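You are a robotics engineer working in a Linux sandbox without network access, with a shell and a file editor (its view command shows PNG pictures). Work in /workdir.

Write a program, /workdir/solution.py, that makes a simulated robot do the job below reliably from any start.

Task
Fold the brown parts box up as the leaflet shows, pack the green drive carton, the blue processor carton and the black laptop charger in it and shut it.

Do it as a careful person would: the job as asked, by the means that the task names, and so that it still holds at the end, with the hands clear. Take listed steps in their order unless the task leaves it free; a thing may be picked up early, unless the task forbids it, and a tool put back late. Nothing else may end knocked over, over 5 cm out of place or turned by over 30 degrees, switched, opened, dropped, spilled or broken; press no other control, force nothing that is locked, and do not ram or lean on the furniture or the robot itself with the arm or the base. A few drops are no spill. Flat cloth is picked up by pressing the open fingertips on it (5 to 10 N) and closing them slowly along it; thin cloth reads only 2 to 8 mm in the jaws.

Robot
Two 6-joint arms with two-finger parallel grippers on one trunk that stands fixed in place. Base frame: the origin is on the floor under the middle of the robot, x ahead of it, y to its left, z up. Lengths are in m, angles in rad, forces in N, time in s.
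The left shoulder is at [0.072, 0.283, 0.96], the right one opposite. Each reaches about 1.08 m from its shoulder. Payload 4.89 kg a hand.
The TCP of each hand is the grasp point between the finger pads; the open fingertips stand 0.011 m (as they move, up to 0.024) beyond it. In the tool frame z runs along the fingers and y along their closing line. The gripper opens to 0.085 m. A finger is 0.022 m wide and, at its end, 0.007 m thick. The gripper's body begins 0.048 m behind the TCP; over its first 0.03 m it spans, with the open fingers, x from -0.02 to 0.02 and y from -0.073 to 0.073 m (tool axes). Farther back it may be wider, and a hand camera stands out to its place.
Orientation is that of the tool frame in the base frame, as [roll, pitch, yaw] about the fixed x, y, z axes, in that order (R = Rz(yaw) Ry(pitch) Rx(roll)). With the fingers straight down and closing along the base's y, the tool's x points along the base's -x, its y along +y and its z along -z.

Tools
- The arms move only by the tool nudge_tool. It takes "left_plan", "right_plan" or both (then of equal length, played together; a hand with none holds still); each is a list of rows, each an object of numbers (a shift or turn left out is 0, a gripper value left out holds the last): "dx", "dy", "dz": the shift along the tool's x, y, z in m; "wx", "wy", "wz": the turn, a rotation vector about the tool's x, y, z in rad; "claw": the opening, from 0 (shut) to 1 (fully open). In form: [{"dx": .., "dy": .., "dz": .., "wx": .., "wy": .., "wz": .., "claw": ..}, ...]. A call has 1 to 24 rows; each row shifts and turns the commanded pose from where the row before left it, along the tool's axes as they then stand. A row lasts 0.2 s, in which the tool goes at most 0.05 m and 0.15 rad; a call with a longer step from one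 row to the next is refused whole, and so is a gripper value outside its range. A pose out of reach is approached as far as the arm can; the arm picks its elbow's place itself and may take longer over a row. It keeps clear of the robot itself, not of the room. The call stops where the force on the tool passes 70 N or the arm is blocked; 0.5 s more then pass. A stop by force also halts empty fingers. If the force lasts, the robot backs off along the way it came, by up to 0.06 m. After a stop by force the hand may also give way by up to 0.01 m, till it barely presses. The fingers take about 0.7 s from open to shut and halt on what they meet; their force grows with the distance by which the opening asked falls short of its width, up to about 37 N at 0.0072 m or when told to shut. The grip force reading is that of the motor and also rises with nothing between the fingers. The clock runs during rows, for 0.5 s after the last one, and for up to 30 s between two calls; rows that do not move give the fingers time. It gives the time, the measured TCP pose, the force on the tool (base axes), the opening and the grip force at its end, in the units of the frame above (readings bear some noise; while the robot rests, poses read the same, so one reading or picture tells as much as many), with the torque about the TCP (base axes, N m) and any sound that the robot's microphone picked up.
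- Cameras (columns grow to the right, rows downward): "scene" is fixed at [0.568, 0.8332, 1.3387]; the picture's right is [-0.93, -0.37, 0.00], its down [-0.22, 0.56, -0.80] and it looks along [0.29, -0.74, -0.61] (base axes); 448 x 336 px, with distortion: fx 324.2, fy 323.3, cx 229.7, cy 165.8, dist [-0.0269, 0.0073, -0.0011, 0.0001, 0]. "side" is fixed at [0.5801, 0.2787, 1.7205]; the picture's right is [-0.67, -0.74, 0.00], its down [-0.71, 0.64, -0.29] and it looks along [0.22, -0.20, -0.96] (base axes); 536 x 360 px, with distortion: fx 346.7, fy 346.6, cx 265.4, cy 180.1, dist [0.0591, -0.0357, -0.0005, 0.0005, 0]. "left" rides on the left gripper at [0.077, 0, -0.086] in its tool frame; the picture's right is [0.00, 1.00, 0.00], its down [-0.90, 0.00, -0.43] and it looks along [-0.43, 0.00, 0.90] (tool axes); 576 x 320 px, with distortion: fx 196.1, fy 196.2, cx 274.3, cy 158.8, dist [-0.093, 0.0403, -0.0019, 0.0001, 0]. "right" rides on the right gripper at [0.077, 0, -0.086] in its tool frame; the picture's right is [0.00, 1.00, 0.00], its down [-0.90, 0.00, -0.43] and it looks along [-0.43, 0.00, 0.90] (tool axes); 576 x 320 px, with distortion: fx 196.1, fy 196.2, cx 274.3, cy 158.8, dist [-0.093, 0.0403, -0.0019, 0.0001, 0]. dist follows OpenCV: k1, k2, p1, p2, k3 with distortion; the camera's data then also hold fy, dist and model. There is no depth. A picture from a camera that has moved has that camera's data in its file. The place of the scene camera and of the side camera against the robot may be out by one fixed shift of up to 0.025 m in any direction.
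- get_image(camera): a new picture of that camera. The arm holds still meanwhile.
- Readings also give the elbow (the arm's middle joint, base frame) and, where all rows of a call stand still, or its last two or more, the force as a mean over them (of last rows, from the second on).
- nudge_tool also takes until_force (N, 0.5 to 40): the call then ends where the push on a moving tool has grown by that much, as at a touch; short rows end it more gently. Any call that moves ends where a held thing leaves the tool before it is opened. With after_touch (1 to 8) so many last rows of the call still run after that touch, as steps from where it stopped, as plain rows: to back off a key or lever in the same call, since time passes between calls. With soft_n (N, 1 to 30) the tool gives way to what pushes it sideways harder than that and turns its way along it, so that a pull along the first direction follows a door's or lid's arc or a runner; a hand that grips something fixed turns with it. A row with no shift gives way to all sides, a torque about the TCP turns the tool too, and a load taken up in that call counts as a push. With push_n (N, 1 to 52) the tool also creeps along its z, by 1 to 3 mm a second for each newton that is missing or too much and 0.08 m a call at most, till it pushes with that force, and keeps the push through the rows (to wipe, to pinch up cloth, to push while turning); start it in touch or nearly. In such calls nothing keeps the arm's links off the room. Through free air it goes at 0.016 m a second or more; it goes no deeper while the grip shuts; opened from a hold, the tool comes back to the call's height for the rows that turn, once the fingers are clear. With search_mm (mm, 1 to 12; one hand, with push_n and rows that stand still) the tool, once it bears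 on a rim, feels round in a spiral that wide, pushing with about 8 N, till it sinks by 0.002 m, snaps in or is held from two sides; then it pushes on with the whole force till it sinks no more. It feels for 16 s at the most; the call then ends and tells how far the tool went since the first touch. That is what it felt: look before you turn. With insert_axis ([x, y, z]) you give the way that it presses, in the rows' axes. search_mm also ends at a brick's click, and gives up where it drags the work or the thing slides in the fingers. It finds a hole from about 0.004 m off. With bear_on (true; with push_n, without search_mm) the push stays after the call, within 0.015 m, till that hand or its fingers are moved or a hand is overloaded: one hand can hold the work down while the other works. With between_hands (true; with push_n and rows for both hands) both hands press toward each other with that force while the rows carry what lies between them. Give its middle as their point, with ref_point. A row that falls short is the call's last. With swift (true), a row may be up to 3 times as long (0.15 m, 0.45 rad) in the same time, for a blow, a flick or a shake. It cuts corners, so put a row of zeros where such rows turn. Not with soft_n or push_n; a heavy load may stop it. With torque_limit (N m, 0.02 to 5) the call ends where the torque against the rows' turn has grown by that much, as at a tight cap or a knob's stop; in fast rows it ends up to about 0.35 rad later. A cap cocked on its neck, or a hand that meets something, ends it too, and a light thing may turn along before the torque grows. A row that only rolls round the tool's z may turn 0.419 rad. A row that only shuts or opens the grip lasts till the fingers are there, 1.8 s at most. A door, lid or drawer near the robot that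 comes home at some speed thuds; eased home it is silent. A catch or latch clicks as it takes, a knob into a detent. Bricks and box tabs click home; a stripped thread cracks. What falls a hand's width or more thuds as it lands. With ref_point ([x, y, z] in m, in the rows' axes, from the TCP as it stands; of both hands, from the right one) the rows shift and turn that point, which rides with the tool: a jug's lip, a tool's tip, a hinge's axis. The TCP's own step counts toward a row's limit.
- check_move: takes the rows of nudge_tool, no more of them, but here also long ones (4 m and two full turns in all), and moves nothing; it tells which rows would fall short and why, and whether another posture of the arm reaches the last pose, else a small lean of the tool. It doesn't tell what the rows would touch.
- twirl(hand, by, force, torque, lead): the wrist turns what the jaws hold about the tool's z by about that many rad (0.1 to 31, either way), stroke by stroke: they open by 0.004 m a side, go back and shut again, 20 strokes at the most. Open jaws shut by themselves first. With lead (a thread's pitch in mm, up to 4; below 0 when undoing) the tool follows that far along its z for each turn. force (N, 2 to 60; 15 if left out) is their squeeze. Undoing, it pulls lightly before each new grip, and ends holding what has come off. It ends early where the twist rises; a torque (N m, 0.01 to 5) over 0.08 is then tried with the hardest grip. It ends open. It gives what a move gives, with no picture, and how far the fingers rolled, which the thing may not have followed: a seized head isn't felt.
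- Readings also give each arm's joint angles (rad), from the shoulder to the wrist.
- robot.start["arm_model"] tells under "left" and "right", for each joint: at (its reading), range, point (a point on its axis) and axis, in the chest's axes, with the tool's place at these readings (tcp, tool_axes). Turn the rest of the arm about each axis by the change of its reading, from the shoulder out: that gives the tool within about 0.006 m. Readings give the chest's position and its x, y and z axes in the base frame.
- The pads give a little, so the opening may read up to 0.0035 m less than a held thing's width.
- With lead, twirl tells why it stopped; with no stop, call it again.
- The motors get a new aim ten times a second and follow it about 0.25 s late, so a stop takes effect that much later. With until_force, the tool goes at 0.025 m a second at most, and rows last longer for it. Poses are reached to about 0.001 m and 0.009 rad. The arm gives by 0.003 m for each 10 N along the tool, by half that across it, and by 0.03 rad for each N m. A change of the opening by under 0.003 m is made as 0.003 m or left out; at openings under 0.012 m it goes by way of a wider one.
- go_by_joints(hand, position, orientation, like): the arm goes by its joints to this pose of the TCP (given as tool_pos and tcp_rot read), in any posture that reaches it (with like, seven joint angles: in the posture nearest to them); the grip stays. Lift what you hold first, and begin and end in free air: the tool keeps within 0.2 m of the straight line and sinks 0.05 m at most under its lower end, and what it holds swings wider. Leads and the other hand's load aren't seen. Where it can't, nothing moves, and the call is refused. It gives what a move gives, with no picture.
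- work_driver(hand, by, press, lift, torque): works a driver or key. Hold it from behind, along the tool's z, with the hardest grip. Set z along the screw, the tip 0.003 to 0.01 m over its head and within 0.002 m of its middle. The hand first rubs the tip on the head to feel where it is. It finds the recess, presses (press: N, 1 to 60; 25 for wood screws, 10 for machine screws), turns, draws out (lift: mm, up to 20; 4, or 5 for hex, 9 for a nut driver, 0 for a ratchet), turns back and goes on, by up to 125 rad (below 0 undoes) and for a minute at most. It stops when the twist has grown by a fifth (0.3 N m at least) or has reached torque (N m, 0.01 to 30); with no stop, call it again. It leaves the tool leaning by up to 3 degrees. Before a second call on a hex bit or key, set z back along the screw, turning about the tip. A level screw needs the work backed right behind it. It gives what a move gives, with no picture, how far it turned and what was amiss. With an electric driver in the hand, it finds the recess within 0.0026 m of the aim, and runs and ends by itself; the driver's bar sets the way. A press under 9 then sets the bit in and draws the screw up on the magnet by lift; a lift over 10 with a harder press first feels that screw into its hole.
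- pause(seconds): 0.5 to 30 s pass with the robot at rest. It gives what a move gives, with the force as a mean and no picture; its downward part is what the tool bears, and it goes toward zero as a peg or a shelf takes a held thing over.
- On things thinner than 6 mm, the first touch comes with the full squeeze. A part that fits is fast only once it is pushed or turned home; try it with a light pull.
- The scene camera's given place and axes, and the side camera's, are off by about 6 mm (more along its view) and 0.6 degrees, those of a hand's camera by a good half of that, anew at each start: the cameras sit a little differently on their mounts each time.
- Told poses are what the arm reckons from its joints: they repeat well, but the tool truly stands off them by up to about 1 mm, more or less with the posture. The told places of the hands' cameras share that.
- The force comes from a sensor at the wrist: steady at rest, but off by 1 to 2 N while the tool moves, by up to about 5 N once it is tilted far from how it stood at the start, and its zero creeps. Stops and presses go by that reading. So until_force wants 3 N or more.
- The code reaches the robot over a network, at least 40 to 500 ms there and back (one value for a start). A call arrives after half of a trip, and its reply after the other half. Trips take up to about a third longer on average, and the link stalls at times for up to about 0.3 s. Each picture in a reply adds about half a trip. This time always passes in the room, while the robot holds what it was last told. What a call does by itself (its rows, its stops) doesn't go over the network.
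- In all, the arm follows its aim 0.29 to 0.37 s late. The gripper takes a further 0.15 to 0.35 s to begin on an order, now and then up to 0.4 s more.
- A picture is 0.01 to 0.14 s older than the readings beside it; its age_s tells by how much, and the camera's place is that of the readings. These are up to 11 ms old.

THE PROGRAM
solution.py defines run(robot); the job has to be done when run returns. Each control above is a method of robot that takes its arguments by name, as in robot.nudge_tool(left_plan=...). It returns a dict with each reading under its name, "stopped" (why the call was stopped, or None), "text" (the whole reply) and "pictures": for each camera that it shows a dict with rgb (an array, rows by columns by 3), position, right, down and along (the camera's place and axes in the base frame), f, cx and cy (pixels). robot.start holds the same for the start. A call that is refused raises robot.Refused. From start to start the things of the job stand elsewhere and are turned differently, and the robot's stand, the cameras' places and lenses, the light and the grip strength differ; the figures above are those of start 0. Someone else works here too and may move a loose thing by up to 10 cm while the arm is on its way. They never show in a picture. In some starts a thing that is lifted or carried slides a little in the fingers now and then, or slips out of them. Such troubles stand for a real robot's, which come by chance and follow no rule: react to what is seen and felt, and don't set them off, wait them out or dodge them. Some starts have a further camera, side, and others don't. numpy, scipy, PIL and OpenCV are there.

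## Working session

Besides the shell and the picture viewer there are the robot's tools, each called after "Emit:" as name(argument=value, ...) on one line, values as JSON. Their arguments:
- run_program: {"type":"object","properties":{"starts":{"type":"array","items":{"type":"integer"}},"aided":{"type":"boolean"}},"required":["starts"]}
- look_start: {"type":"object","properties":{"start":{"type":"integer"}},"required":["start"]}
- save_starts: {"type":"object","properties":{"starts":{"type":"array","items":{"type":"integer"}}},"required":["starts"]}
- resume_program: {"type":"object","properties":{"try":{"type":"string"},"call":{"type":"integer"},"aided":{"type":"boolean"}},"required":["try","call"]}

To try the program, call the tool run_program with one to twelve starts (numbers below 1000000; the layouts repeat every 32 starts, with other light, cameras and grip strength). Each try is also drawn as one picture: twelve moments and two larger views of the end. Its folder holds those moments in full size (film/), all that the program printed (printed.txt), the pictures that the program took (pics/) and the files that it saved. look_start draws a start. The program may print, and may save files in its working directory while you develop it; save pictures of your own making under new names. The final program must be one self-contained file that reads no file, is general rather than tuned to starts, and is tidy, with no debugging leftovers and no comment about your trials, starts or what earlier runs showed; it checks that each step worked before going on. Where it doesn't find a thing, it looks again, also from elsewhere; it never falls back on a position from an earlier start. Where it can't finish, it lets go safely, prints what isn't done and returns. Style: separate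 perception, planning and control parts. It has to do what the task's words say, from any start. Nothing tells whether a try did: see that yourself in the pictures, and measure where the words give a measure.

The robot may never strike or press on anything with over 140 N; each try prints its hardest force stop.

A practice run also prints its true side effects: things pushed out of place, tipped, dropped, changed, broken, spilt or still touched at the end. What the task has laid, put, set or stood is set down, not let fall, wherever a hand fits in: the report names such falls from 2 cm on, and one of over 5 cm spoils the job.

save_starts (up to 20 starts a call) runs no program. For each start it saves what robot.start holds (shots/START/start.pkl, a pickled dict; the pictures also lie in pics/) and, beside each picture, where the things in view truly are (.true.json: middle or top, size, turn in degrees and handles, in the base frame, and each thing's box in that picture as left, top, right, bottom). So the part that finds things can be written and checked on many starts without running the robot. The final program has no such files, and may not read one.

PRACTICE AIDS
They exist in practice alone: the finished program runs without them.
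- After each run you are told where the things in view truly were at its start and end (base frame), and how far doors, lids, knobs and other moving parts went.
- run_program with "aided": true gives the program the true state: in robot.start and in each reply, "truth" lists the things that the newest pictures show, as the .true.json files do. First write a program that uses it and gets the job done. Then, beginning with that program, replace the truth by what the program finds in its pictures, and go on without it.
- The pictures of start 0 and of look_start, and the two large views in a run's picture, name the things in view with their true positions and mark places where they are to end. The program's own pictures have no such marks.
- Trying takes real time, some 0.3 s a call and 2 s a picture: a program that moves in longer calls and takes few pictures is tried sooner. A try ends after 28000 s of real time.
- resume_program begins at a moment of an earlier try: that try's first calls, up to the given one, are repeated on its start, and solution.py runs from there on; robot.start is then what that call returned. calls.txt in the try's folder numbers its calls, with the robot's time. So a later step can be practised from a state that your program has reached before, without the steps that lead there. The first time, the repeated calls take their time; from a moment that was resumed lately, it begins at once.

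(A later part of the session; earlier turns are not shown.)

```bash
cd /workdir && ls && wc -l dev/src/*.py && grep -n "CARRY_HEIGHT\|def carry\|def set_down\|def pack" dev/src/*.py
```

```text
dev
pics
runs
shots
solution.py
start0
tmp
   210 dev/src/1_shapes.py
   511 dev/src/2_perception.py
   495 dev/src/3_planning.py
   177 dev/src/4_control.py
   640 dev/src/5_job.py
  2033 total
dev/src/3_planning.py:13:CARRY_HEIGHT = 72.0         # of a carried thing's underside, which clears the walls
dev/src/3_planning.py:147:def packing_place(clearance, bench):
dev/src/5_job.py:451:    def pack(self, thing):
dev/src/5_job.py:514:                self.hands.rise('right', self.bench, thing.grip_height + CARRY_HEIGHT + 10, holding(thing).asked)
dev/src/5_job.py:536:    def carry(self, thing, *spots):
dev/src/5_job.py:539:                .at_height(thing.grip_height + CARRY_HEIGHT) for spot in spots]
dev/src/5_job.py:542:    def set_down(self, thing, spot):
dev/src/5_job.py:545:        hands.hover(spot, right=way.at_height(thing.grip_height + CARRY_HEIGHT))
```

```bash
cd /workdir && cat dev/src/5_job.py
```

```text
# ======================================================================================
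# The job
# ======================================================================================

TRIES = 3
PACKING_TRIES = 6
SAFE_HEIGHT, OVER_LID = 125.0, 215.0
LOOKOUTS = {'left': Way([0, 200, 220], attitude(-90), FULL_GAP), 'right': Way([0, -110, 200], attitude(90), FULL_GAP)}
BENCH_LOOKOUTS = [Way([x, y, 240], attitude(yaw), FULL_GAP)
                  for x, y, yaw in ((130, 110, 90), (90, 150, 0), (130, 260, 90), (150, 190, 45))]
TRAY_LOOKOUTS = [Way([x, y, z], attitude(yaw), FULL_GAP)
                 for x, y, z, yaw in ((60, -90, 230, 0), (20, -20, 230, 0), (50, -110, 160, 0), (0, 10, 230, 90))]
FALL_LOOKOUTS = [Way([x, y, 150], attitude(yaw), FULL_GAP) for x, y, yaw in (
    (55, -85, 0), (55, 75, 0), (-85, 45, 90), (85, 45, 90),
    (-20, -40, 0), (-20, 60, -90), (-60, 100, 0), (-100, -40, 0))]
PARKED = {'left': Way([0, 340, 220], attitude(-90)), 'right': Way([-10, -280, 220], attitude(90))}


class Job:
    """The steps of the job, and what is known of the bench, the box and the things."""

    def __init__(self, robot):
        chest = np.array(robot.start['chest position'])
        self.arms = {side: Arm(robot.start['arm_model'][side], chest) for side in SIDES}
        self.hands = Hands(robot, self.arms)
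        self.bench = self.box = self.clearance = self.packing_place = None
        self.bends, self.things = {}, {}
        self.packed, self.tumbled = set(), set()
        self.astray = None          # about where the thing being packed is, if it doesn't lie flat on the bench

    def steps(self):
        return [
            ('find the flat box', self.survey),
            ("slide it to the bench's edge", self.slide_blank),
            ('fold up the near side wall', partial(self.fold_side, 'near side', NEAR)),
            ('fold up the far side wall', partial(self.fold_side, 'far side', FAR)),
            ('fold in the far back ear', partial(self.fold_ear, 'far back ear', FAR, 1)),
            ('fold in the near back ear', partial(self.fold_ear, 'near back ear', NEAR, 1)),
            ('fold in the far front ear', partial(self.fold_ear, 'far front ear', FAR, -1)),
            ('fold in the near front ear', partial(self.fold_ear, 'near front ear', NEAR, -1)),
            ('raise the front wall', self.raise_front),
            ('roll the front wall over the ears', self.roll_front),
            ("lock the front wall's tabs", self.lock_front),
            ('draw the tray toward the things', self.shift_tray),
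            ('raise the back wall', self.raise_back),
            ("fold the lid's near wing", partial(self.fold_lid_edge, wing_crease('near wing', NEAR), 160)),
            ("fold the lid's far wing", partial(self.fold_lid_edge, wing_crease('far wing', FAR), 160)),
            ("fold the lid's flap", partial(self.fold_lid_edge, flap_crease(), 185)),
            ('set the tray level again', self.level_tray),
            *[(f'pack the {thing.name}', partial(self.pack, thing)) for thing in THINGS],
            ('push the box fully onto the bench', self.push_in),
            ('shut the lid', self.shut),
        ]

    def attempt(self, step):
        """Does a step. After a setback the hands let go, the box is found anew and the step is begun again."""
        tries = PACKING_TRIES if getattr(step, 'func', None) == self.pack else TRIES
        for number in range(tries):
            try:
                if number and self.bends:
                    self.inspect(*SIDES)
                return step()
            except Setback as setback:
                if number == tries - 1:
                    raise
                print(f'Trying again, as {setback}.')
                self.let_go()

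    def let_go(self):
        """Eases the grips and lifts the hands clear."""
        frame = self.box or Frame(0.0, 0.0, BENCH_HEIGHT, 0.0)
        for side in SIDES:
            with suppress(Setback, self.hands.robot.Refused):
                self.hands.release(side, frame)
                self.hands.draw_out(side, frame)
                self.hands.rise(side, frame, OVER_LID if 'lid' in self.bends else SAFE_HEIGHT)

    # ---- Looking ----

    def look_from(self, frame, **ways):
        self.hands.hover(frame, **ways)
        return [self.hands.look(side) for side in ways]

    def survey(self):
        """Finds the bench, the blank, the things and the free room, and corrects the cameras' mounts."""
        level = Frame(0.0, 0.0, BENCH_HEIGHT, 0.0)
        wide = []
        for x, y, z in ((640, 90, 290), (560, 30, 340), (660, 170, 360)):
            wide = self.look_from(level, left=Way([x, y + 240, z], attitude(), FULL_GAP),
                                  right=Way([x, y - 240, z], attitude(), FULL_GAP))
            with suppress(Setback):
                self.bench = find_bench(wide, BENCH_HEIGHT)
                self.box = find_blank(wide, self.bench).frame
                break
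        else:
            raise Setback("the bench and the flat box aren't in view")
        close = self.look_from(self.bench, left=Way([170, 560, 240], attitude(-90), FULL_GAP),
                               right=Way([130, 100, 240], attitude(90), FULL_GAP))
        self.box = calibrate([(self.box, wide), (find_blank(close, self.bench).frame, close)], self.hands.mounts)[-1]
        self.bench = fit_bench(wide + close, self.bench)
        self.spot_things(wide + close)
        self.clearance = Clearance(wide + close, self.bench, self.box, self.things)
        self.packing_place = packing_place(self.clearance, self.bench)

    def refind_blank(self, views):
        """Tells by how far the flat blank is off where it was thought to be."""
        fit = fit_box(views, self.box, {})
        if support(fit) < 0.6:
            fit = find_blank(views, self.bench)
        error, self.box = self.box.place_of(fit.frame), fit.frame
        return np.linalg.norm(error)

    def inspect(self, *sides, bent=None):
        """Checks the box with these hands' cameras, and with both if one leaves a doubt."""
        if len(sides) == 1:
            with suppress(Setback):
                return self.check_box(sides, bent or {})
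        return self.check_box(SIDES, bent or {})

    def check_box(self, sides, bent):
        """Finds the box's place anew, and checks that the hinges in `bent` are bent at least about so."""
        for side in sides:
            self.hands.rise(side, self.box, 170 if 'back' in self.bends else SAFE_HEIGHT)
        views = self.look_from(self.box, **{side: LOOKOUTS[side] for side in sides})
        fit = find_box(views, self.box, {**self.bends, **bent})
        self.box = fit.frame
        for name, bend in bent.items():
            if not looks_bent(views, self.box, {**fit.bends, name: bend}, name):
                raise Setback(f"the {name} hasn't stayed folded")
        self.bends.update(bent, **{name: fit.bends[name] for name in ('floor', 'back', 'lid') if name in fit.bends})

    def find(self, views, thing, area, x_span, y_span):
        tray = self.box if self.bends else None
        return find_thing(views, thing, area, x_span, y_span, tray=tray, print_up=thing not in self.tumbled)

    def spot_things(self, views):
        """Notes the things that these views show on the bench, and gives them."""
        seen = {thing: self.find(views, thing, self.bench, (0, 460), (0, 700))
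                for thing in THINGS if thing not in self.packed}
        seen = {thing: frame for thing, frame in seen.items()
                if frame and not (self.bends and in_tray(self.box, frame))}
        self.things.update(seen)
        return seen

    def tour(self, frame, lookouts):
        """The right camera's view from each of these lookouts that is within reach."""
        self.hands.rise('right', self.bench, 100)
        for way in lookouts:
            if self.arms['right'].leeway(self.bench, frame, [way]) > 0:
                yield self.look_from(frame, right=way)[0]

    def locate(self, thing):
        """Finds the thing on the bench, after laying it there again if it has gone astray."""
        if self.astray is not None:
            self.recover(thing)
        elif not any(thing in self.spot_things([view]) for view in self.tour(self.bench, BENCH_LOOKOUTS)):
            self.astray = self.things.get(thing, self.box).origin
            raise Setback(f"the {thing.name} isn't in view")

    def still_there(self, thing, frame, way, within):
        """Looks at the thing from a waypoint over it, and corrects its place. Tells whether that was near."""
        last = self.things[thing]
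        for aside in (0, -55):
            views = self.look_from(frame, right=way.moved(aside * way.turn[:, 0] + abs(aside) / 2 * UP))
            seen = self.find(views, thing, last, (-140, 140), (-140, 140))
            if seen:
                self.things[thing] = seen
                x, y, yaw = last.place_of(seen)
                return np.hypot(x, y) < within and abs(wrap(yaw, thing.period)) < 1.25 * within
        self.locate(thing)
        return False

    def examine(self, thing):
        """The pose of the middle of the thing that has gone astray, from views all round it."""
        for x, y, _ in (self.astray, self.box.origin, self.bench.world([130, 120, 0])):
            area = Frame(x, y, self.bench.z, self.bench.yaw)
            views = list(itertools.islice(self.tour(area, FALL_LOOKOUTS), 4))
            middle = find_fallen(views, thing, area, self.box) if len(views) > 1 else None
            if middle:
                return middle
        self.astray = None
        raise Setback(f"the {thing.name} isn't in view")

    # ---- Sliding the blank ----

    def slide_blank(self):
        """Brings the blank to where its near side overhangs the bench, so that fingers get under it."""
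        goal = folding_place(self.clearance, self.bench)
        for _ in range(14):
            start = self.bench.place_of(self.box)
            x, y, yaw = self.bench.child(*goal).place_of(self.box)
            if abs(x) < 6 and abs(y) < 12 and abs(yaw) < 4 and abs(x + 160 * np.radians(yaw)) < 8:
                break
            stops = plan_slide(self.clearance, start, goal)
            self.drag(stops[:max(2, np.argmax(np.append(abs(stops[:, 2] - start[2]) > 42, True)))])
        else:
            raise Setback("the blank doesn't follow the fingers")
        self.inspect(*SIDES)

    def drag(self, stops):
        """Presses two fingertips on the blank and takes it through the stops."""
        hands, bench = self.hands, self.bench
        paths = plan_drag(self.arms, bench, stops)

        def at(index, z, gap=0.0):
            return {side: path[index].at_height(z)._replace(gap=gap) for side, path in paths.items()}

        if self.refind_blank(self.look_from(bench, **at(0, 110, FULL_GAP))) > 12:
            return
        hands.hover(bench, **at(0, 60))
        hands.hover(bench, **at(0, 40))
        if not hands.move(bench, **at(0, -15), step=5, until_force=4):
            raise Setback("the fingers don't find the blank")
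        hands.move(bench, **at(0, -2), step=3)
        if min(hands.force(side, bench)[2] for side in SIDES) < 5:
            raise Setback("the fingers don't bear on the blank")
        felt = hands.way('left', bench).tip[2] - CARD
        hands.move(bench, **{side: [way.at_height(felt - 2) for way in path] for side, path in paths.items()}, step=6)
        hands.move(bench, **at(-1, 30), step=10)
        self.box = bench.child(*stops[-1], z=felt)
        self.bench = bench.child(0, 0, z=felt)
        self.refind_blank(self.look_from(bench, **at(-1, 150, FULL_GAP)))

    # ---- Folding ----

    def bite(self, crease, z, force):
        """Sets the left fingertip against a flat panel's edge.

        Gives the crease as felt and the depth of the bite, which is None if the panel stands up already.
        """
        hands, box = self.hands, self.box
        first = crease.at_edge(0, 5, z)
        hands.move(box, left=[crease.beside(z + 1.5), crease.at_edge(0, 0, z + 1), first], step=3)
        depth = 5 + hands.press('left', box, first, -crease.out, force, 9)
        if hands.force('left', box) @ crease.out < 0.4 * force:
            return crease, None
        felt = (hands.way('left', box).tip - crease.at_edge(0, 0, z).tip) @ crease.out
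        return crease._replace(hinge=crease.hinge + felt * crease.out), depth + felt

    def prise(self, crease):
        """On the bench there is no getting under an edge, so friction lifts the panel till it keeps a set."""
        hands, box = self.hands, self.box
        for force in (16, 18, 21):
            felt, depth = self.bite(crease, -2.5, force)
            if depth is None:
                return crease, None
            hands.move(box, left=[felt.at_edge(angle, depth + angle / 25, -2.5 * max(1 - angle / 20, 0))
                                  for angle in np.linspace(0, 38, 7)[1:]])
            lifted = hands.force('left', box) @ crease.out > 4
            hands.move(box, left=[felt.beside(25).moved(3 * crease.out), felt.beside(1.5)])
            if lifted:
                return felt, depth
        raise Setback(f'the {crease.name} slips off the fingertip')

    def bend(self, crease):
        """The left fingertip bends a flat panel over, while the right hand holds the box down."""
        hands, box, out = self.hands, self.box, crease.out
        overhangs = out[0] < 0
        hands.rise('left', box, 100)
        hands.hover(box, left=[crease.beside(100), crease.beside(-10 if overhangs else 5)])
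        if overhangs:
            start, low = 0, -10
            crease, depth = self.bite(crease, low - 1, 12)
        else:
            start, low = 12, 1 - crease.length * np.sin(np.radians(12))
            crease, depth = self.prise(crease)
            hands.move(box, left=crease.at_edge(start, 5, low - 1), step=4)
        hands.move(box, left=[crease.at_edge(angle, 5, low) for angle in np.linspace(start, 65, 12)])
        if depth is not None and hands.force('left', box) @ out < 1.5:
            raise Setback(f'the {crease.name} slipped off the fingertip')
        aim = crease.over + 3
        hands.move(box, left=[crease.on_face(angle) for angle in np.linspace(80, aim, 10)], step=6)
        for _ in range(3):
            missing = crease.over - crease.bend_at(hands.way('left', box).tip)
            if missing < 1:
                break
            aim += 1.6 * missing
            hands.move(box, left=crease.on_face(aim), step=3)
        hands.wait(15)
        easing = [crease.on_face(angle) for angle in (125, 105, 85)]
        clear = easing[-1].moved(22 * out)
        hands.move(box, left=easing + [clear, clear.moved(45 * UP)], step=12)
        self.inspect('left', bent={crease.name: crease.rest})

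    def hold_floor(self, side):
        if side == 'right':
            self.hands.hold('right', self.box, (0, -50, 7), attitude(0, 30, -90), 45)
        else:
            self.hands.hold('left', self.box, (-10, 35, 7), attitude(0, 30, 90), 35)
< truncated lines 292-356 >
... right=[wide.moved([0, -65, 0]), wide.moved([0, -35, 3])], step=10)
        hands.move(box, right=[wide.moved([0, -15, 2]), wide], step=6, settle=2)
        for slopes in ((-23, 0), (0, 25), (25, 50), (50, 70)):
            hands.move(box, right=[pliers_way(slope) for slope in np.linspace(*slopes, 5)[1:]], settle=1)
        hands.move(box, right=front_pinch(-12).moved(2 * Y).asking(28), settle=2)
        hands.move(box, right=front_pinch(-12), settle=4)
        for stroke in range(28):
            hands.move(box, right=front_pinch((-6, 0, 6, 0)[stroke % 4], 20 - stroke / 4).asking(7.5), settle=3)
            if hands.clicks >= clicks + 2:
                break
        hands.move(box, right=front_pinch().asking(7.5), settle=1)
        hands.move(box, right=front_pinch().asking(30), settle=3)
        hands.move(box, right=front_pinch(z=120).asking(30), step=15)
        if hands.clicks < clicks + 2:
            raise Setback("the tabs haven't clicked in")
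        self.bends.update(top=80, inner=99)
        self.inspect('right', bent={'front': 90})

    def pinch_front(self, side, way):
        self.hands.hover(self.box, **{side: way.drawn_back(88).asking(35)})
        self.hands.move(self.box, **{side: way.asking(35)}, step=15)
        self.hands.move(self.box, **{side: way}, settle=3)
        if not 6 < self.hands.gap(side) < 14:
            raise Setback("the front wall isn't between the fingers")

    def unpinch_front(self, side, way):
        self.hands.move(self.box, **{side: way.asking(30)}, settle=3)
        self.hands.move(self.box, **{side: way.drawn_back(88).asking(30)}, step=20)

    def shift_tray(self):
        """Takes the tray by its front wall to the packing place."""
        if self.hands.bearing:
            self.inspect(*self.hands.bearing)
        goal = self.bench.child(*self.packing_place)
        if np.any(abs(goal.place_of(self.box)) > (6, 20, 4)):
            way = front_pinch(z=22).moved(-Y)
            self.pinch_front('right', way)
            self.hands.move(goal, right=way, step=6, settle=2)
            self.box = goal
            self.unpinch_front('right', way)
            self.inspect(*SIDES)
        if np.any(abs(goal.place_of(self.box)) > (8, 25, 6)):
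            raise Setback("the tray didn't follow the fingers")

    def raise_back(self):
        """A slanting fingertip hooks under the back wall's overhanging end and swings it up."""
        self.shift_tray()
        hands, box = self.hands, self.box
        self.hold_tray()
        outside = back_hook(0).moved([-35, 0, -4])
        hands.hover(box, left=[outside.at_height(130), outside])
        if hands.move(box, left=[back_hook(0).moved(-4 * UP)] + [back_hook(angle) for angle in np.linspace(0, 84, 14)],
                      step=5, until_force=25):
            raise Setback('the back wall jams')
        hands.wait(5)
        hands.move(box, left=[back_hook(angle) for angle in np.linspace(84, 20, 8)[1:]])
        clear = back_hook(20).moved(-55 * X)._replace(turn=attitude(10, 35, 190))
        hands.move(box, left=[back_hook(20).moved(-25 * X), clear], step=12)
        self.inspect('left', bent={'back': 35})

    def fold_lid_edge(self, crease, hold_y):
        """The right fingertip presses the lid flat on the bench; the empty tray tips up meanwhile."""
        spot = (0, hold_y, 7)
        leans = [attitude(toward + 90, lean, toward)
                 for lean, toward in ((30, -90), (30, -110), (35, -120), (42, -125))]
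        turn = self.arms['right'].first_within_reach(self.bench, self.box, leans,
                                                     lambda at: [Way(np.add(spot, 100 * UP), at)])
        self.hands.hold('right', self.box, spot, turn, 45)
        self.bend(crease)

    def level_tray(self):
        """Takes the tray by its front wall and lowers it, if it has stayed tipped."""
        self.inspect(*SIDES)
        if self.bends['floor'] > 5:
            ways = [tipped(front_pinch(z=30).moved(-Y), tilt) for tilt in np.linspace(self.bends['floor'], 0, 12)]
            self.hands.hover(self.box, left=Way([0, 100, 220], attitude()), right=PARKED['right'])
            self.pinch_front('left', ways[0])
            self.hands.move(self.box, left=ways)
            self.unpinch_front('left', ways[-1])
            self.hands.rise('left', self.box, 200)
            self.inspect(*SIDES)
        if self.bends['floor'] > 5:
            raise Setback('the tray is still tipped')

    # ---- Packing ----

    def obstacles(self, thing):
        return ([(frame, other.corners) for other, frame in self.things.items() if other != thing]
                + [(self.box, corners) for corners in TRAY_OBSTACLES])

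    def solids(self, thing):
        ground = slab(rectangle(0, 600, 0, 900), -50) + CARD * UP
        return ([(frame, slab(other.corners, other.height)) for other, frame in self.things.items() if other != thing]
                + [(self.box, block) for block in TRAY_WALLS + [OPEN_LID]] + [(self.bench, ground)])

    def pack(self, thing):
        """Finds the thing, draws it nearer if need be, and puts it in the tray."""
        self.hands.hover(self.box, left=PARKED['left'])
        self.locate(thing)
        for _ in range(8):
            grasp = plan_grasp(self.arms['right'], self.bench, thing, self.things[thing], self.obstacles(thing))
            if grasp is None:
                self.fetch(thing)
            elif self.still_there(thing, grasp.frame, Way(np.array([0, 0, 85]), attitude(), grasp.gap), 8):
                return self.transfer(thing, grasp)
        raise Setback(f'the {thing.name} cannot be had')

    def fetch(self, thing):
        """Draws the thing to where it can be grasped."""
        hands, bench = self.hands, self.bench
        plan = plan_fetch(self.arms['right'], bench, self.box, thing, self.things[thing], self.obstacles(thing),
                          self.solids(thing))
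        if plan is None:
            raise Setback(f'the {thing.name} is hemmed in')
        goal, turn = plan

        def top():
            return Way(bench.local(self.things[thing].world(thing.height * UP)), turn)

        hands.move(bench, right=Way(np.array([140, 150, 170]), turn))
        if self.still_there(thing, bench, top().moved(70 * UP), 18):
            self.draw(top(), bench.local(goal.origin))
            hands.move(bench, right=Way(np.array([140, 150, 170]), turn))
            self.locate(thing)

    def draw(self, top, goal):
        """Sets a fingertip on a thing's top and draws it over to a place in the bench's frame."""
        hands, bench = self.hands, self.bench
        hands.hover(bench, right=[top.moved(70 * UP), top.moved(30 * UP)])
        touched = hands.move(bench, right=top.moved(-8 * UP), step=5, until_force=3)
        way = hands.way('right', bench)
        if touched and way.tip[2] < top.tip[2] + 14:
            way = way.moved(hands.press('right', bench, way, -UP, 7, 6) * -UP)
            hands.move(bench, right=top._replace(tip=goal).at_height(way.tip[2]), step=8)
        hands.rise('right', bench, top.tip[2] + 75)

    def transfer(self, thing, grasp):
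        """Takes the thing to its berth in the tray, and looks whether it lies well there."""
        frame, berth = self.things[thing], berth_of(thing, self.box)
        source = frame.child(0, 0, round(frame.place_of(grasp.frame)[2] / 90) * 90)
        self.grip(thing, source, grasp.gap)
        self.deliver(thing, [source, self.box.child(20, -60, 90), berth], source)
        for view in self.tour(self.box, TRAY_LOOKOUTS):
            seen = self.find([view], thing, berth, (-68, 68), (-68, 68))
            if seen and well_packed(thing, self.box, seen):
                self.things[thing], self.astray = seen, None
                return self.packed.add(thing)
        raise Setback(f"the {thing.name} doesn't lie well in the tray")

    def deliver(self, thing, route, retreat):
        """Lifts the held thing, carries it along the route and sets it down at its end, or else at `retreat`."""
        held = self.hands.way('right', self.bench)._replace(gap=thing.grip, asked=holding(thing).asked)
        try:
            self.hands.move(self.bench, right=held.moved(50 * UP), step=20, carrying=True)
            self.carry(thing, *route)
            self.set_down(thing, route[-1])
        except Setback:
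            if self.holds(thing):
                self.hands.rise('right', self.bench, thing.grip_height + CARRY_HEIGHT + 10, holding(thing).asked)
                self.carry(thing, retreat)
                self.set_down(thing, retreat)
            raise
        finally:
            self.astray = self.hands.pose('right')[0]

    def holds(self, thing):
        return thing.grip - thing.squeeze + 0.9 < self.hands.gap('right') < thing.grip + 2.5

    def grip(self, thing, spot, gap):
        hands, way = self.hands, holding(thing).asking(gap)
        above = way.at_height(thing.height + 42)
        hands.hover(spot, right=[way.at_height(thing.height + 65), above])
        if not hands.move(spot, right=way, step=5, until_force=4):
            hands.move(spot, right=holding(thing), settle=4)
            if self.holds(thing):
                return
            hands.move(spot, right=way, settle=3)
        hands.move(spot, right=above, step=12)
        raise Setback(f"the fingers don't get round the {thing.name}")

    def carry(self, thing, *spots):
        """Takes the held thing over these spots, one after the other."""
        ways = [holding(thing)._replace(tip=self.bench.local(spot.origin), turn=attitude(spot.yaw - self.bench.yaw))
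                .at_height(thing.grip_height + CARRY_HEIGHT) for spot in spots]
        self.hands.move(self.bench, right=ways, step=25, carrying=True)

    def set_down(self, thing, spot):
        """Lowers the held thing till it touches, and lets go of it."""
        hands, way = self.hands, holding(thing)._replace(turn=attitude(0, thing.slant, -90))
        hands.hover(spot, right=way.at_height(thing.grip_height + CARRY_HEIGHT))
        if not self.holds(thing):
            raise Setback(f'the {thing.name} has left the fingers')
        hands.move(spot, right=way.at_height(1), step=5, until_force=3, carrying=True)
        way = way.at_height(hands.way('right', spot).tip[2]).asking(thing.grip + (7 if in_tray(self.box, spot) else 20))
        if way.tip[2] > thing.grip_height + 13 and in_tray(self.box, spot):
            raise Setback(f"the {thing.name} doesn't go down")
        hands.move(spot, right=way, settle=3)
        hands.move(spot, right=way.drawn_back(85), step=12)

    def recover(self, thing):
        """Gets a thing that has fallen, or lies badly in the tray, to lie flat on the bench."""
        bench, arm = self.bench, self.arms['right']
        self.tumbled.add(thing)
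        for _ in range(5):
            middle = self.examine(thing)
            self.astray = middle.origin
            low = bench.local(middle.origin)[2] < thing.height / 2 + 9
            if low and abs(middle.turn[2, 2]) > 0.975 and not in_tray(self.box, middle):
                self.things[thing], self.astray = level_under(middle, bench), None
                return
            rescue = plan_rescue(arm, bench, thing, middle, self.solids(thing))
            if rescue:
                turned, grasp = rescue
                spot = free_spot(arm, bench, self.box, turned, self.obstacles(thing))
                self.grip(turned, grasp.frame, grasp.gap)
                self.deliver(turned, [level_under(grasp.frame, bench), spot], spot)
            else:
                self.loosen(thing, middle)
        raise Setback(f"the {thing.name} won't lie flat")

    def loosen(self, thing, middle):
        """Draws a thing that cannot be grasped a little way off the tray's walls."""
        top = self.bench.local(middle.origin + min(thing.size / 2 / np.maximum(abs(middle.turn[2]), 0.01)) * UP)
        inward = self.bench.local(self.box.origin) - top
        inward *= [1, 1, 0] / max(np.hypot(*inward[:2]), 1)
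        self.draw(Way(top, attitude(45)), top + inward * (25 if in_tray(self.box, middle) else -35))

    # ---- Shutting ----

    def push_in(self):
        """Both open fingertips push the near side wall till the box no longer hangs over the edge."""
        hands, bench = self.hands, self.bench
        x, y, _ = bench.place_of(self.box)
        way = Way(np.array([-HALF_WIDTH - CARD / 2 - FLANK, 0, 14]), attitude(), FULL_GAP)
        outside = way.moved(-14 * X)
        hands.hover(self.box, right=[outside.at_height(SAFE_HEIGHT), outside.at_height(70)])
        hands.move(self.box, right=outside, step=15)
        goal = bench.child(max(x, HALF_WIDTH + 14), y)
        hands.move(goal, right=way, step=5, settle=1)
        self.box = goal
        hands.move(goal, right=[outside, outside.at_height(SAFE_HEIGHT)], step=20)
        self.inspect(*SIDES)
        if bench.place_of(self.box)[0] < HALF_WIDTH + 4:
            raise Setback("the box didn't follow the fingers")

    def shut(self):
        """The left finger swings the lid over; the right one first steadies the box and then tucks the flap in."""
        hands, box = self.hands, self.box
        swing, lower, tuck, home = shutting_ways()
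        hands.hold('right', box, (0, -83, 54), attitude(90, 30, -90), 20)
        behind = swing[0].moved(25 * Y)
        hands.hover(box, left=[behind.at_height(220), behind])
        self.bends.update(back=55, lid=25)
        if hands.move(box, left=swing, step=8, until_force=9):
            raise Setback("the lid's wings catch on the walls")
        aside = hands.way('right', box).moved([0, -25, 16])
        hands.aim['right'] = hands.pose('right')
        hands.hover(box, right=[aside.moved(25 * Y), aside, tuck[0].moved(-28 * Y)], step=8)
        hands.move(box, right=tuck[0], step=5)
        if hands.move(box, left=lower, right=tuck, step=4, until_force=12):
            raise Setback("the lid's flap catches on the front wall")
        hands.move(box, right=[aside, aside.moved([0, -20, 60])], step=12)
        hands.move(box, left=home, step=4)
        hands.press('left', box, home[-1], -UP, 8, 12)
        if hands.force('left', box)[2] < 4 or hands.way('left', box).tip[2] > home[-1].tip[2] + 4:
            raise Setback("the lid doesn't go down")
        hands.wait(15)
        hands.move(box, left=home[-1].moved(8 * UP), step=1.5)
        self.bends.update(back=88, lid=91)
        self.inspect(*SIDES)
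        if self.bends['back'] + self.bends['lid'] < 173:
            raise Setback("the lid has sprung open again")


def run(robot):
    job = Job(robot)
    steps = job.steps()
    for number, (_, step) in enumerate(steps):
        try:
            job.attempt(step)
        except Exception as trouble:
            job.let_go()
            print(f'Stopped, as {trouble}. Not done: ' + '; '.join(title for title, _ in steps[number:]) + '.')
            return
    print('The box is folded, packed and shut.')
```

```bash
cd /workdir && cat dev/src/4_control.py; sed -n 1,60p dev/src/3_planning.py; cat dev/e.py
```

```text
# ======================================================================================
# Control
# ======================================================================================

SIDES = ('left', 'right')
ROWS_A_CALL = 24
STIFFNESS = 2.5             # N per mm by which a pressing hand is commanded on


class Hands:
    """Moves the two hands through waypoints, and reads their forces and cameras."""

    def __init__(self, robot, arms):
        self.robot, self.arms, self.reply = robot, arms, robot.start
        self.aim = {side: self.pose(side) for side in SIDES}
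        self.zero = {side: np.zeros(3) for side in SIDES}
        self.mounts = {side: np.zeros(6) for side in SIDES}
        self.bearing = {}
        self.clicks = 0

    def pose(self, side):
        return (1000 * np.array(self.reply[side + '_tool_pos']),
                Rotation.from_euler('xyz', self.reply[side + '_tcp_rot']).as_matrix())

    def gap(self, side):
        return float(np.clip(1000 * self.reply[side + '_finger_gap'], 0, FULL_GAP))

    def way(self, side, frame):
        """Where the hand is, as a waypoint."""
        tcp, turn = self.pose(side)
        return Way(frame.local(tcp + tip_reach(self.gap(side)) * turn[:, 2]), frame.turn.T @ turn, self.gap(side))

    def force(self, side, frame):
        """The force on the hand since it last hovered."""
        return (np.array(self.reply[side + '_contact_force']) - self.zero[side]) @ frame.turn

    def look(self, side):
        picture = self.robot.get_image(camera=side)['pictures'][side]
        return View(picture, self.mounts[side], *self.pose(side), self.gap(side))

    def wait(self, seconds):
        self.take(self.robot.pause(seconds=seconds))

    def take(self, reply):
        self.reply = reply
        self.clicks += sum(line.count('click') for line in reply['text'].splitlines() if 'heard' in line)

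    def move(self, frame, left=None, right=None, step=40.0, settle=0, carrying=False, **options):
        """Takes the hands through waypoints, by at most `step` a row. Tells whether a touch ended it."""
        paths = {side: [ways] if isinstance(ways, Way) else list(ways)
                 for side, ways in zip(SIDES, (left, right)) if ways is not None}
        self.bearing = {side: spot for side, spot in self.bearing.items() if side not in paths}
        count = max(map(len, paths.values()))
        goals = [{side: (*tool_pose(frame, way), min((way.gap if way.asked is None else way.asked) / FULL_GAP, 1))
                  for side, way in zip(paths, (ways[min(i, len(ways) - 1)] for ways in paths.values()))}
                 for i in range(count)]
        goals += goals[-1:] * settle
        interruptions = 0
        while goals:
            goals = self.subdivide(goals, step)
            batch, goals = goals[:ROWS_A_CALL], goals[ROWS_A_CALL:]
            self.take(self.robot.nudge_tool(**{side + '_plan': self.rows(side, batch) for side in paths}, **options))
            stopped = self.reply['stopped']
            for side in paths:
                self.aim[side] = self.pose(side) if stopped else batch[-1][side][:2]
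            short = [side for side in paths if any(f'{side} hand out of reach' in key for key in self.reply)]
            if short and not self.nearly_there(short, batch[-1]):
                raise Setback(f'the {short[0]} hand cannot reach there')
            if not stopped:
                continue
            if 'left the tool' in stopped and carrying:
                raise Setback('the thing slipped out of the fingers')
            if 'left the tool' in stopped and interruptions < 4:
                row = re.search(r'row (\d+)', stopped)
                goals = batch[int(row.group(1)) - 1 if row else -1:] + goals
                interruptions += 1
            elif 'until_force' in options and 'as much as was asked' in stopped:
                return True
            else:
                raise Setback(stopped)
        return False

    def nearly_there(self, sides, goal):
        for side in sides:
            self.aim[side] = self.pose(side)
        return all(np.linalg.norm(self.aim[side][0] - goal[side][0]) < 6 for side in sides)

    def subdivide(self, goals, step):
        """Puts poses between the goals, so that each is one row from the last."""
        last, poses, stops = dict(self.aim), [], []
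        for before, goal in zip([last] + goals, goals):
            if any(np.trace(before[side][1].T @ goal[side][1]) < 2 for side in goal):
                stops.append({side: self.arms[side].halfway(before[side], goal[side]) for side in goal})
            stops.append(goal)
        for goal in stops:
            shift = {side: goal[side][0] - last[side][0] for side in goal}
            twist = {side: Rotation.from_matrix(last[side][1].T @ goal[side][1]).as_rotvec() for side in goal}
            count = int(np.ceil(max([1.0] + [np.linalg.norm(by) / step - 1e-6 for by in shift.values()]
                                    + [np.linalg.norm(by) / 0.14 - 1e-6 for by in twist.values()])))
            for share in np.arange(1, count + 1) / count:
                poses.append({side: (last[side][0] + share * shift[side],
                                     last[side][1] @ Rotation.from_rotvec(share * twist[side]).as_matrix(),
                                     goal[side][2]) for side in goal})
            last.update(goal)
        return poses

    def rows(self, side, poses):
        (tcp, turn), rows = self.aim[side], []
        for pose in poses:
            values = [*turn.T @ (pose[side][0] - tcp) / 1000,
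                      *Rotation.from_matrix(turn.T @ pose[side][1]).as_rotvec(), pose[side][2]]
            rows.append({key: round(float(value), 7)
                         for key, value in zip(('dx', 'dy', 'dz', 'wx', 'wy', 'wz', 'claw'), values)})
            tcp, turn = pose[side][:2]
        return rows

    def hover(self, frame, left=None, right=None, step=40.0):
        """Goes to rest in free air; there the commanded pose and the force's zero are read anew."""
        self.move(frame, left, right, step, settle=2)
        for side, ways in zip(SIDES, (left, right)):
            if ways is not None:
                self.aim[side] = self.pose(side)
                self.zero[side] = np.array(self.reply[side + '_contact_force'])

    def press(self, side, frame, way, direction, force, travel):
        """Shifts the hand from `way` along `direction` till it presses with `force`. Gives the shift."""
        shift = 0.0
        for _ in range(4):
            missing = force + self.force(side, frame) @ direction
            wanted = float(np.clip(shift + missing / STIFFNESS, -travel, travel))
            if abs(missing) < 0.7 + 0.1 * force or wanted == shift:
                break
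            shift = wanted
            self.move(frame, **{side: way.moved(shift * direction)}, step=2)
        return shift

    def hold(self, side, frame, spot, turn, force):
        """Bears down on a spot with the shut fingers, and stays so while the other hand works."""
        if self.bearing.get(side) == spot and self.force(side, frame)[2] > 0.6 * force:
            return
        way = Way(np.array(spot, float), turn)
        self.rise(side, frame, way.tip[2] + 90)
        self.move(frame, **{side: way.moved(100 * UP)})
        self.hover(frame, **{side: way.moved(15 * UP)}, step=15)
        self.move(frame, **{side: way}, step=8)
        eased = [way.moved(-by * X) for by in (0, 0, 0, 0, 0, 1.3, 2.7, 4, 4, 4, 4)]
        self.move(frame, **{side: eased}, push_n=force, bear_on=True, insert_axis=[float(v) for v in turn.T @ -UP])
        if self.force(side, frame)[2] < 0.6 * force or abs(self.way(side, frame).tip[2] - way.tip[2] + 3) > 9:
            raise Setback("the hand doesn't bear on the box")
        self.bearing[side] = spot

    def rise(self, side, frame, height, opening=None):
        """Goes straight up to this height if the hand is lower, or at least to above the walls."""
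        way = self.way(side, frame).asking(opening)
        if way.tip[2] < height - 12:
            self.aim[side] = self.pose(side)
            bears = side in self.bearing
            try:
                self.hover(frame, **{side: way.at_height(height + 16 * bears)}, step=10 if bears else 40)
            except Setback:
                if self.way(side, frame).tip[2] < 95:
                    raise

    def draw_out(self, side, frame):
        """Draws a low, slanting hand back, as it may be under something."""
        way = self.way(side, frame)
        if way.turn[2, 2] > -0.7 and way.tip[2] < 100 and way.turn[0, 2] > 0.6:
            self.aim[side] = self.pose(side)
            self.move(frame, **{side: way.moved(-50 * X)}, step=10)

    def release(self, side, frame):
        """Opens fingers that grip something by a little."""
        if self.gap(side) > 2 and self.reply[side + '_finger_force'] > 3:
            self.aim[side] = self.pose(side)
            self.move(frame, **{side: self.way(side, frame).asking(self.gap(side) + 12)}, settle=3)


# ======================================================================================
# Planning
# ======================================================================================

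FULL_GAP = 85.0
FLANK = 11.0                # half a finger's width
CAMERA = np.array([77.0, 0.0, -86.0])
SHELF = (215.0, -25.0)      # the shelf fills what lies beyond this x and right of this y of the bench
OVERHANG_PLACE = 58.0       # the box's middle from the bench's edge: its near side then hangs over
DRAG_LAG = 7.0              # by how far a dragging fingertip trails its aim
CARRY_HEIGHT = 72.0         # of a carried thing's underside, which clears the walls
TIPPING_SLANT = 42.0        # a thing that stands on edge is set down so aslant that it tips onto a face
# What the fingers keep off in the box's frame: the tray, widened for their knuckles, and the open lid.
TRAY_OBSTACLES = (rectangle(-108, 108, -94, 90), rectangle(-150, 150, 50, 240))
OPEN_LID = slab(rectangle(-95, 95, 105, 240), 170)

Grasp = namedtuple('Grasp', 'frame gap')
# The stretch that an arm has to spare, its wrist's angles, and balls (middle, radius) round its links.
Posture = namedtuple('Posture', 'spare pitch roll balls')


class Way(namedtuple('Way', 'tip turn gap asked', defaults=(0.0, None))):
    """A waypoint: the point between the fingertips' ends at the opening `gap`, and the hand's attitude.

    `asked` is the opening asked of the fingers, where that is another.
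    """

    def moved(self, by):
        return self._replace(tip=np.add(self.tip, by))

    def at_height(self, z):
        return self._replace(tip=np.append(self.tip[:2], z))

    def drawn_back(self, by):
        return self.moved(-by * self.turn[:, 2])

    def asking(self, opening):
        return self._replace(asked=opening)


def attitude(yaw=0.0, lean=0.0, toward=0.0):
    """Fingers down, turned by `yaw`; the hand's back then leans toward the bearing `toward`.

    At yaw 0 the camera is on the robot's side and the fingers close along y.
    """
    return about(about(UP, toward) @ Y, lean) @ about(UP, yaw) @ np.diag([-1.0, 1.0, -1.0])


def tool_pose(frame, way):
    turn = frame.turn @ way.turn
    return frame.world(way.tip) - tip_reach(way.gap) * turn[:, 2], turn


class Arm:
    """Where an arm's links go, and how its wrist is bent, for a pose of its tool."""

    def __init__(self, model, chest):
        points = 1000 * (np.array(model['point']) + chest)
import sys
def sub(f,a,b,n=1):
    p='/workdir/dev/'+({'1':'src/1_shapes.py','2':'src/2_perception.py','3':'src/3_planning.py','4':'src/4_control.py','5':'src/5_job.py'}.get(f,f)); s=open(p).read()
    assert s.count(a)==n,(f,s.count(a),a); open(p,'w').write(s.replace(a,b))
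def between(f,a,b,new):
    p='/workdir/dev/'+({'1':'src/1_shapes.py','2':'src/2_perception.py','3':'src/3_planning.py','4':'src/4_control.py','5':'src/5_job.py'}.get(f,f)); s=open(p).read()
    assert s.count(a)==1,(f,s.count(a),a); i=s.index(a); j=s.index(b,i+1) if b else len(s); open(p,'w').write(s[:i]+new+s[j:])
```

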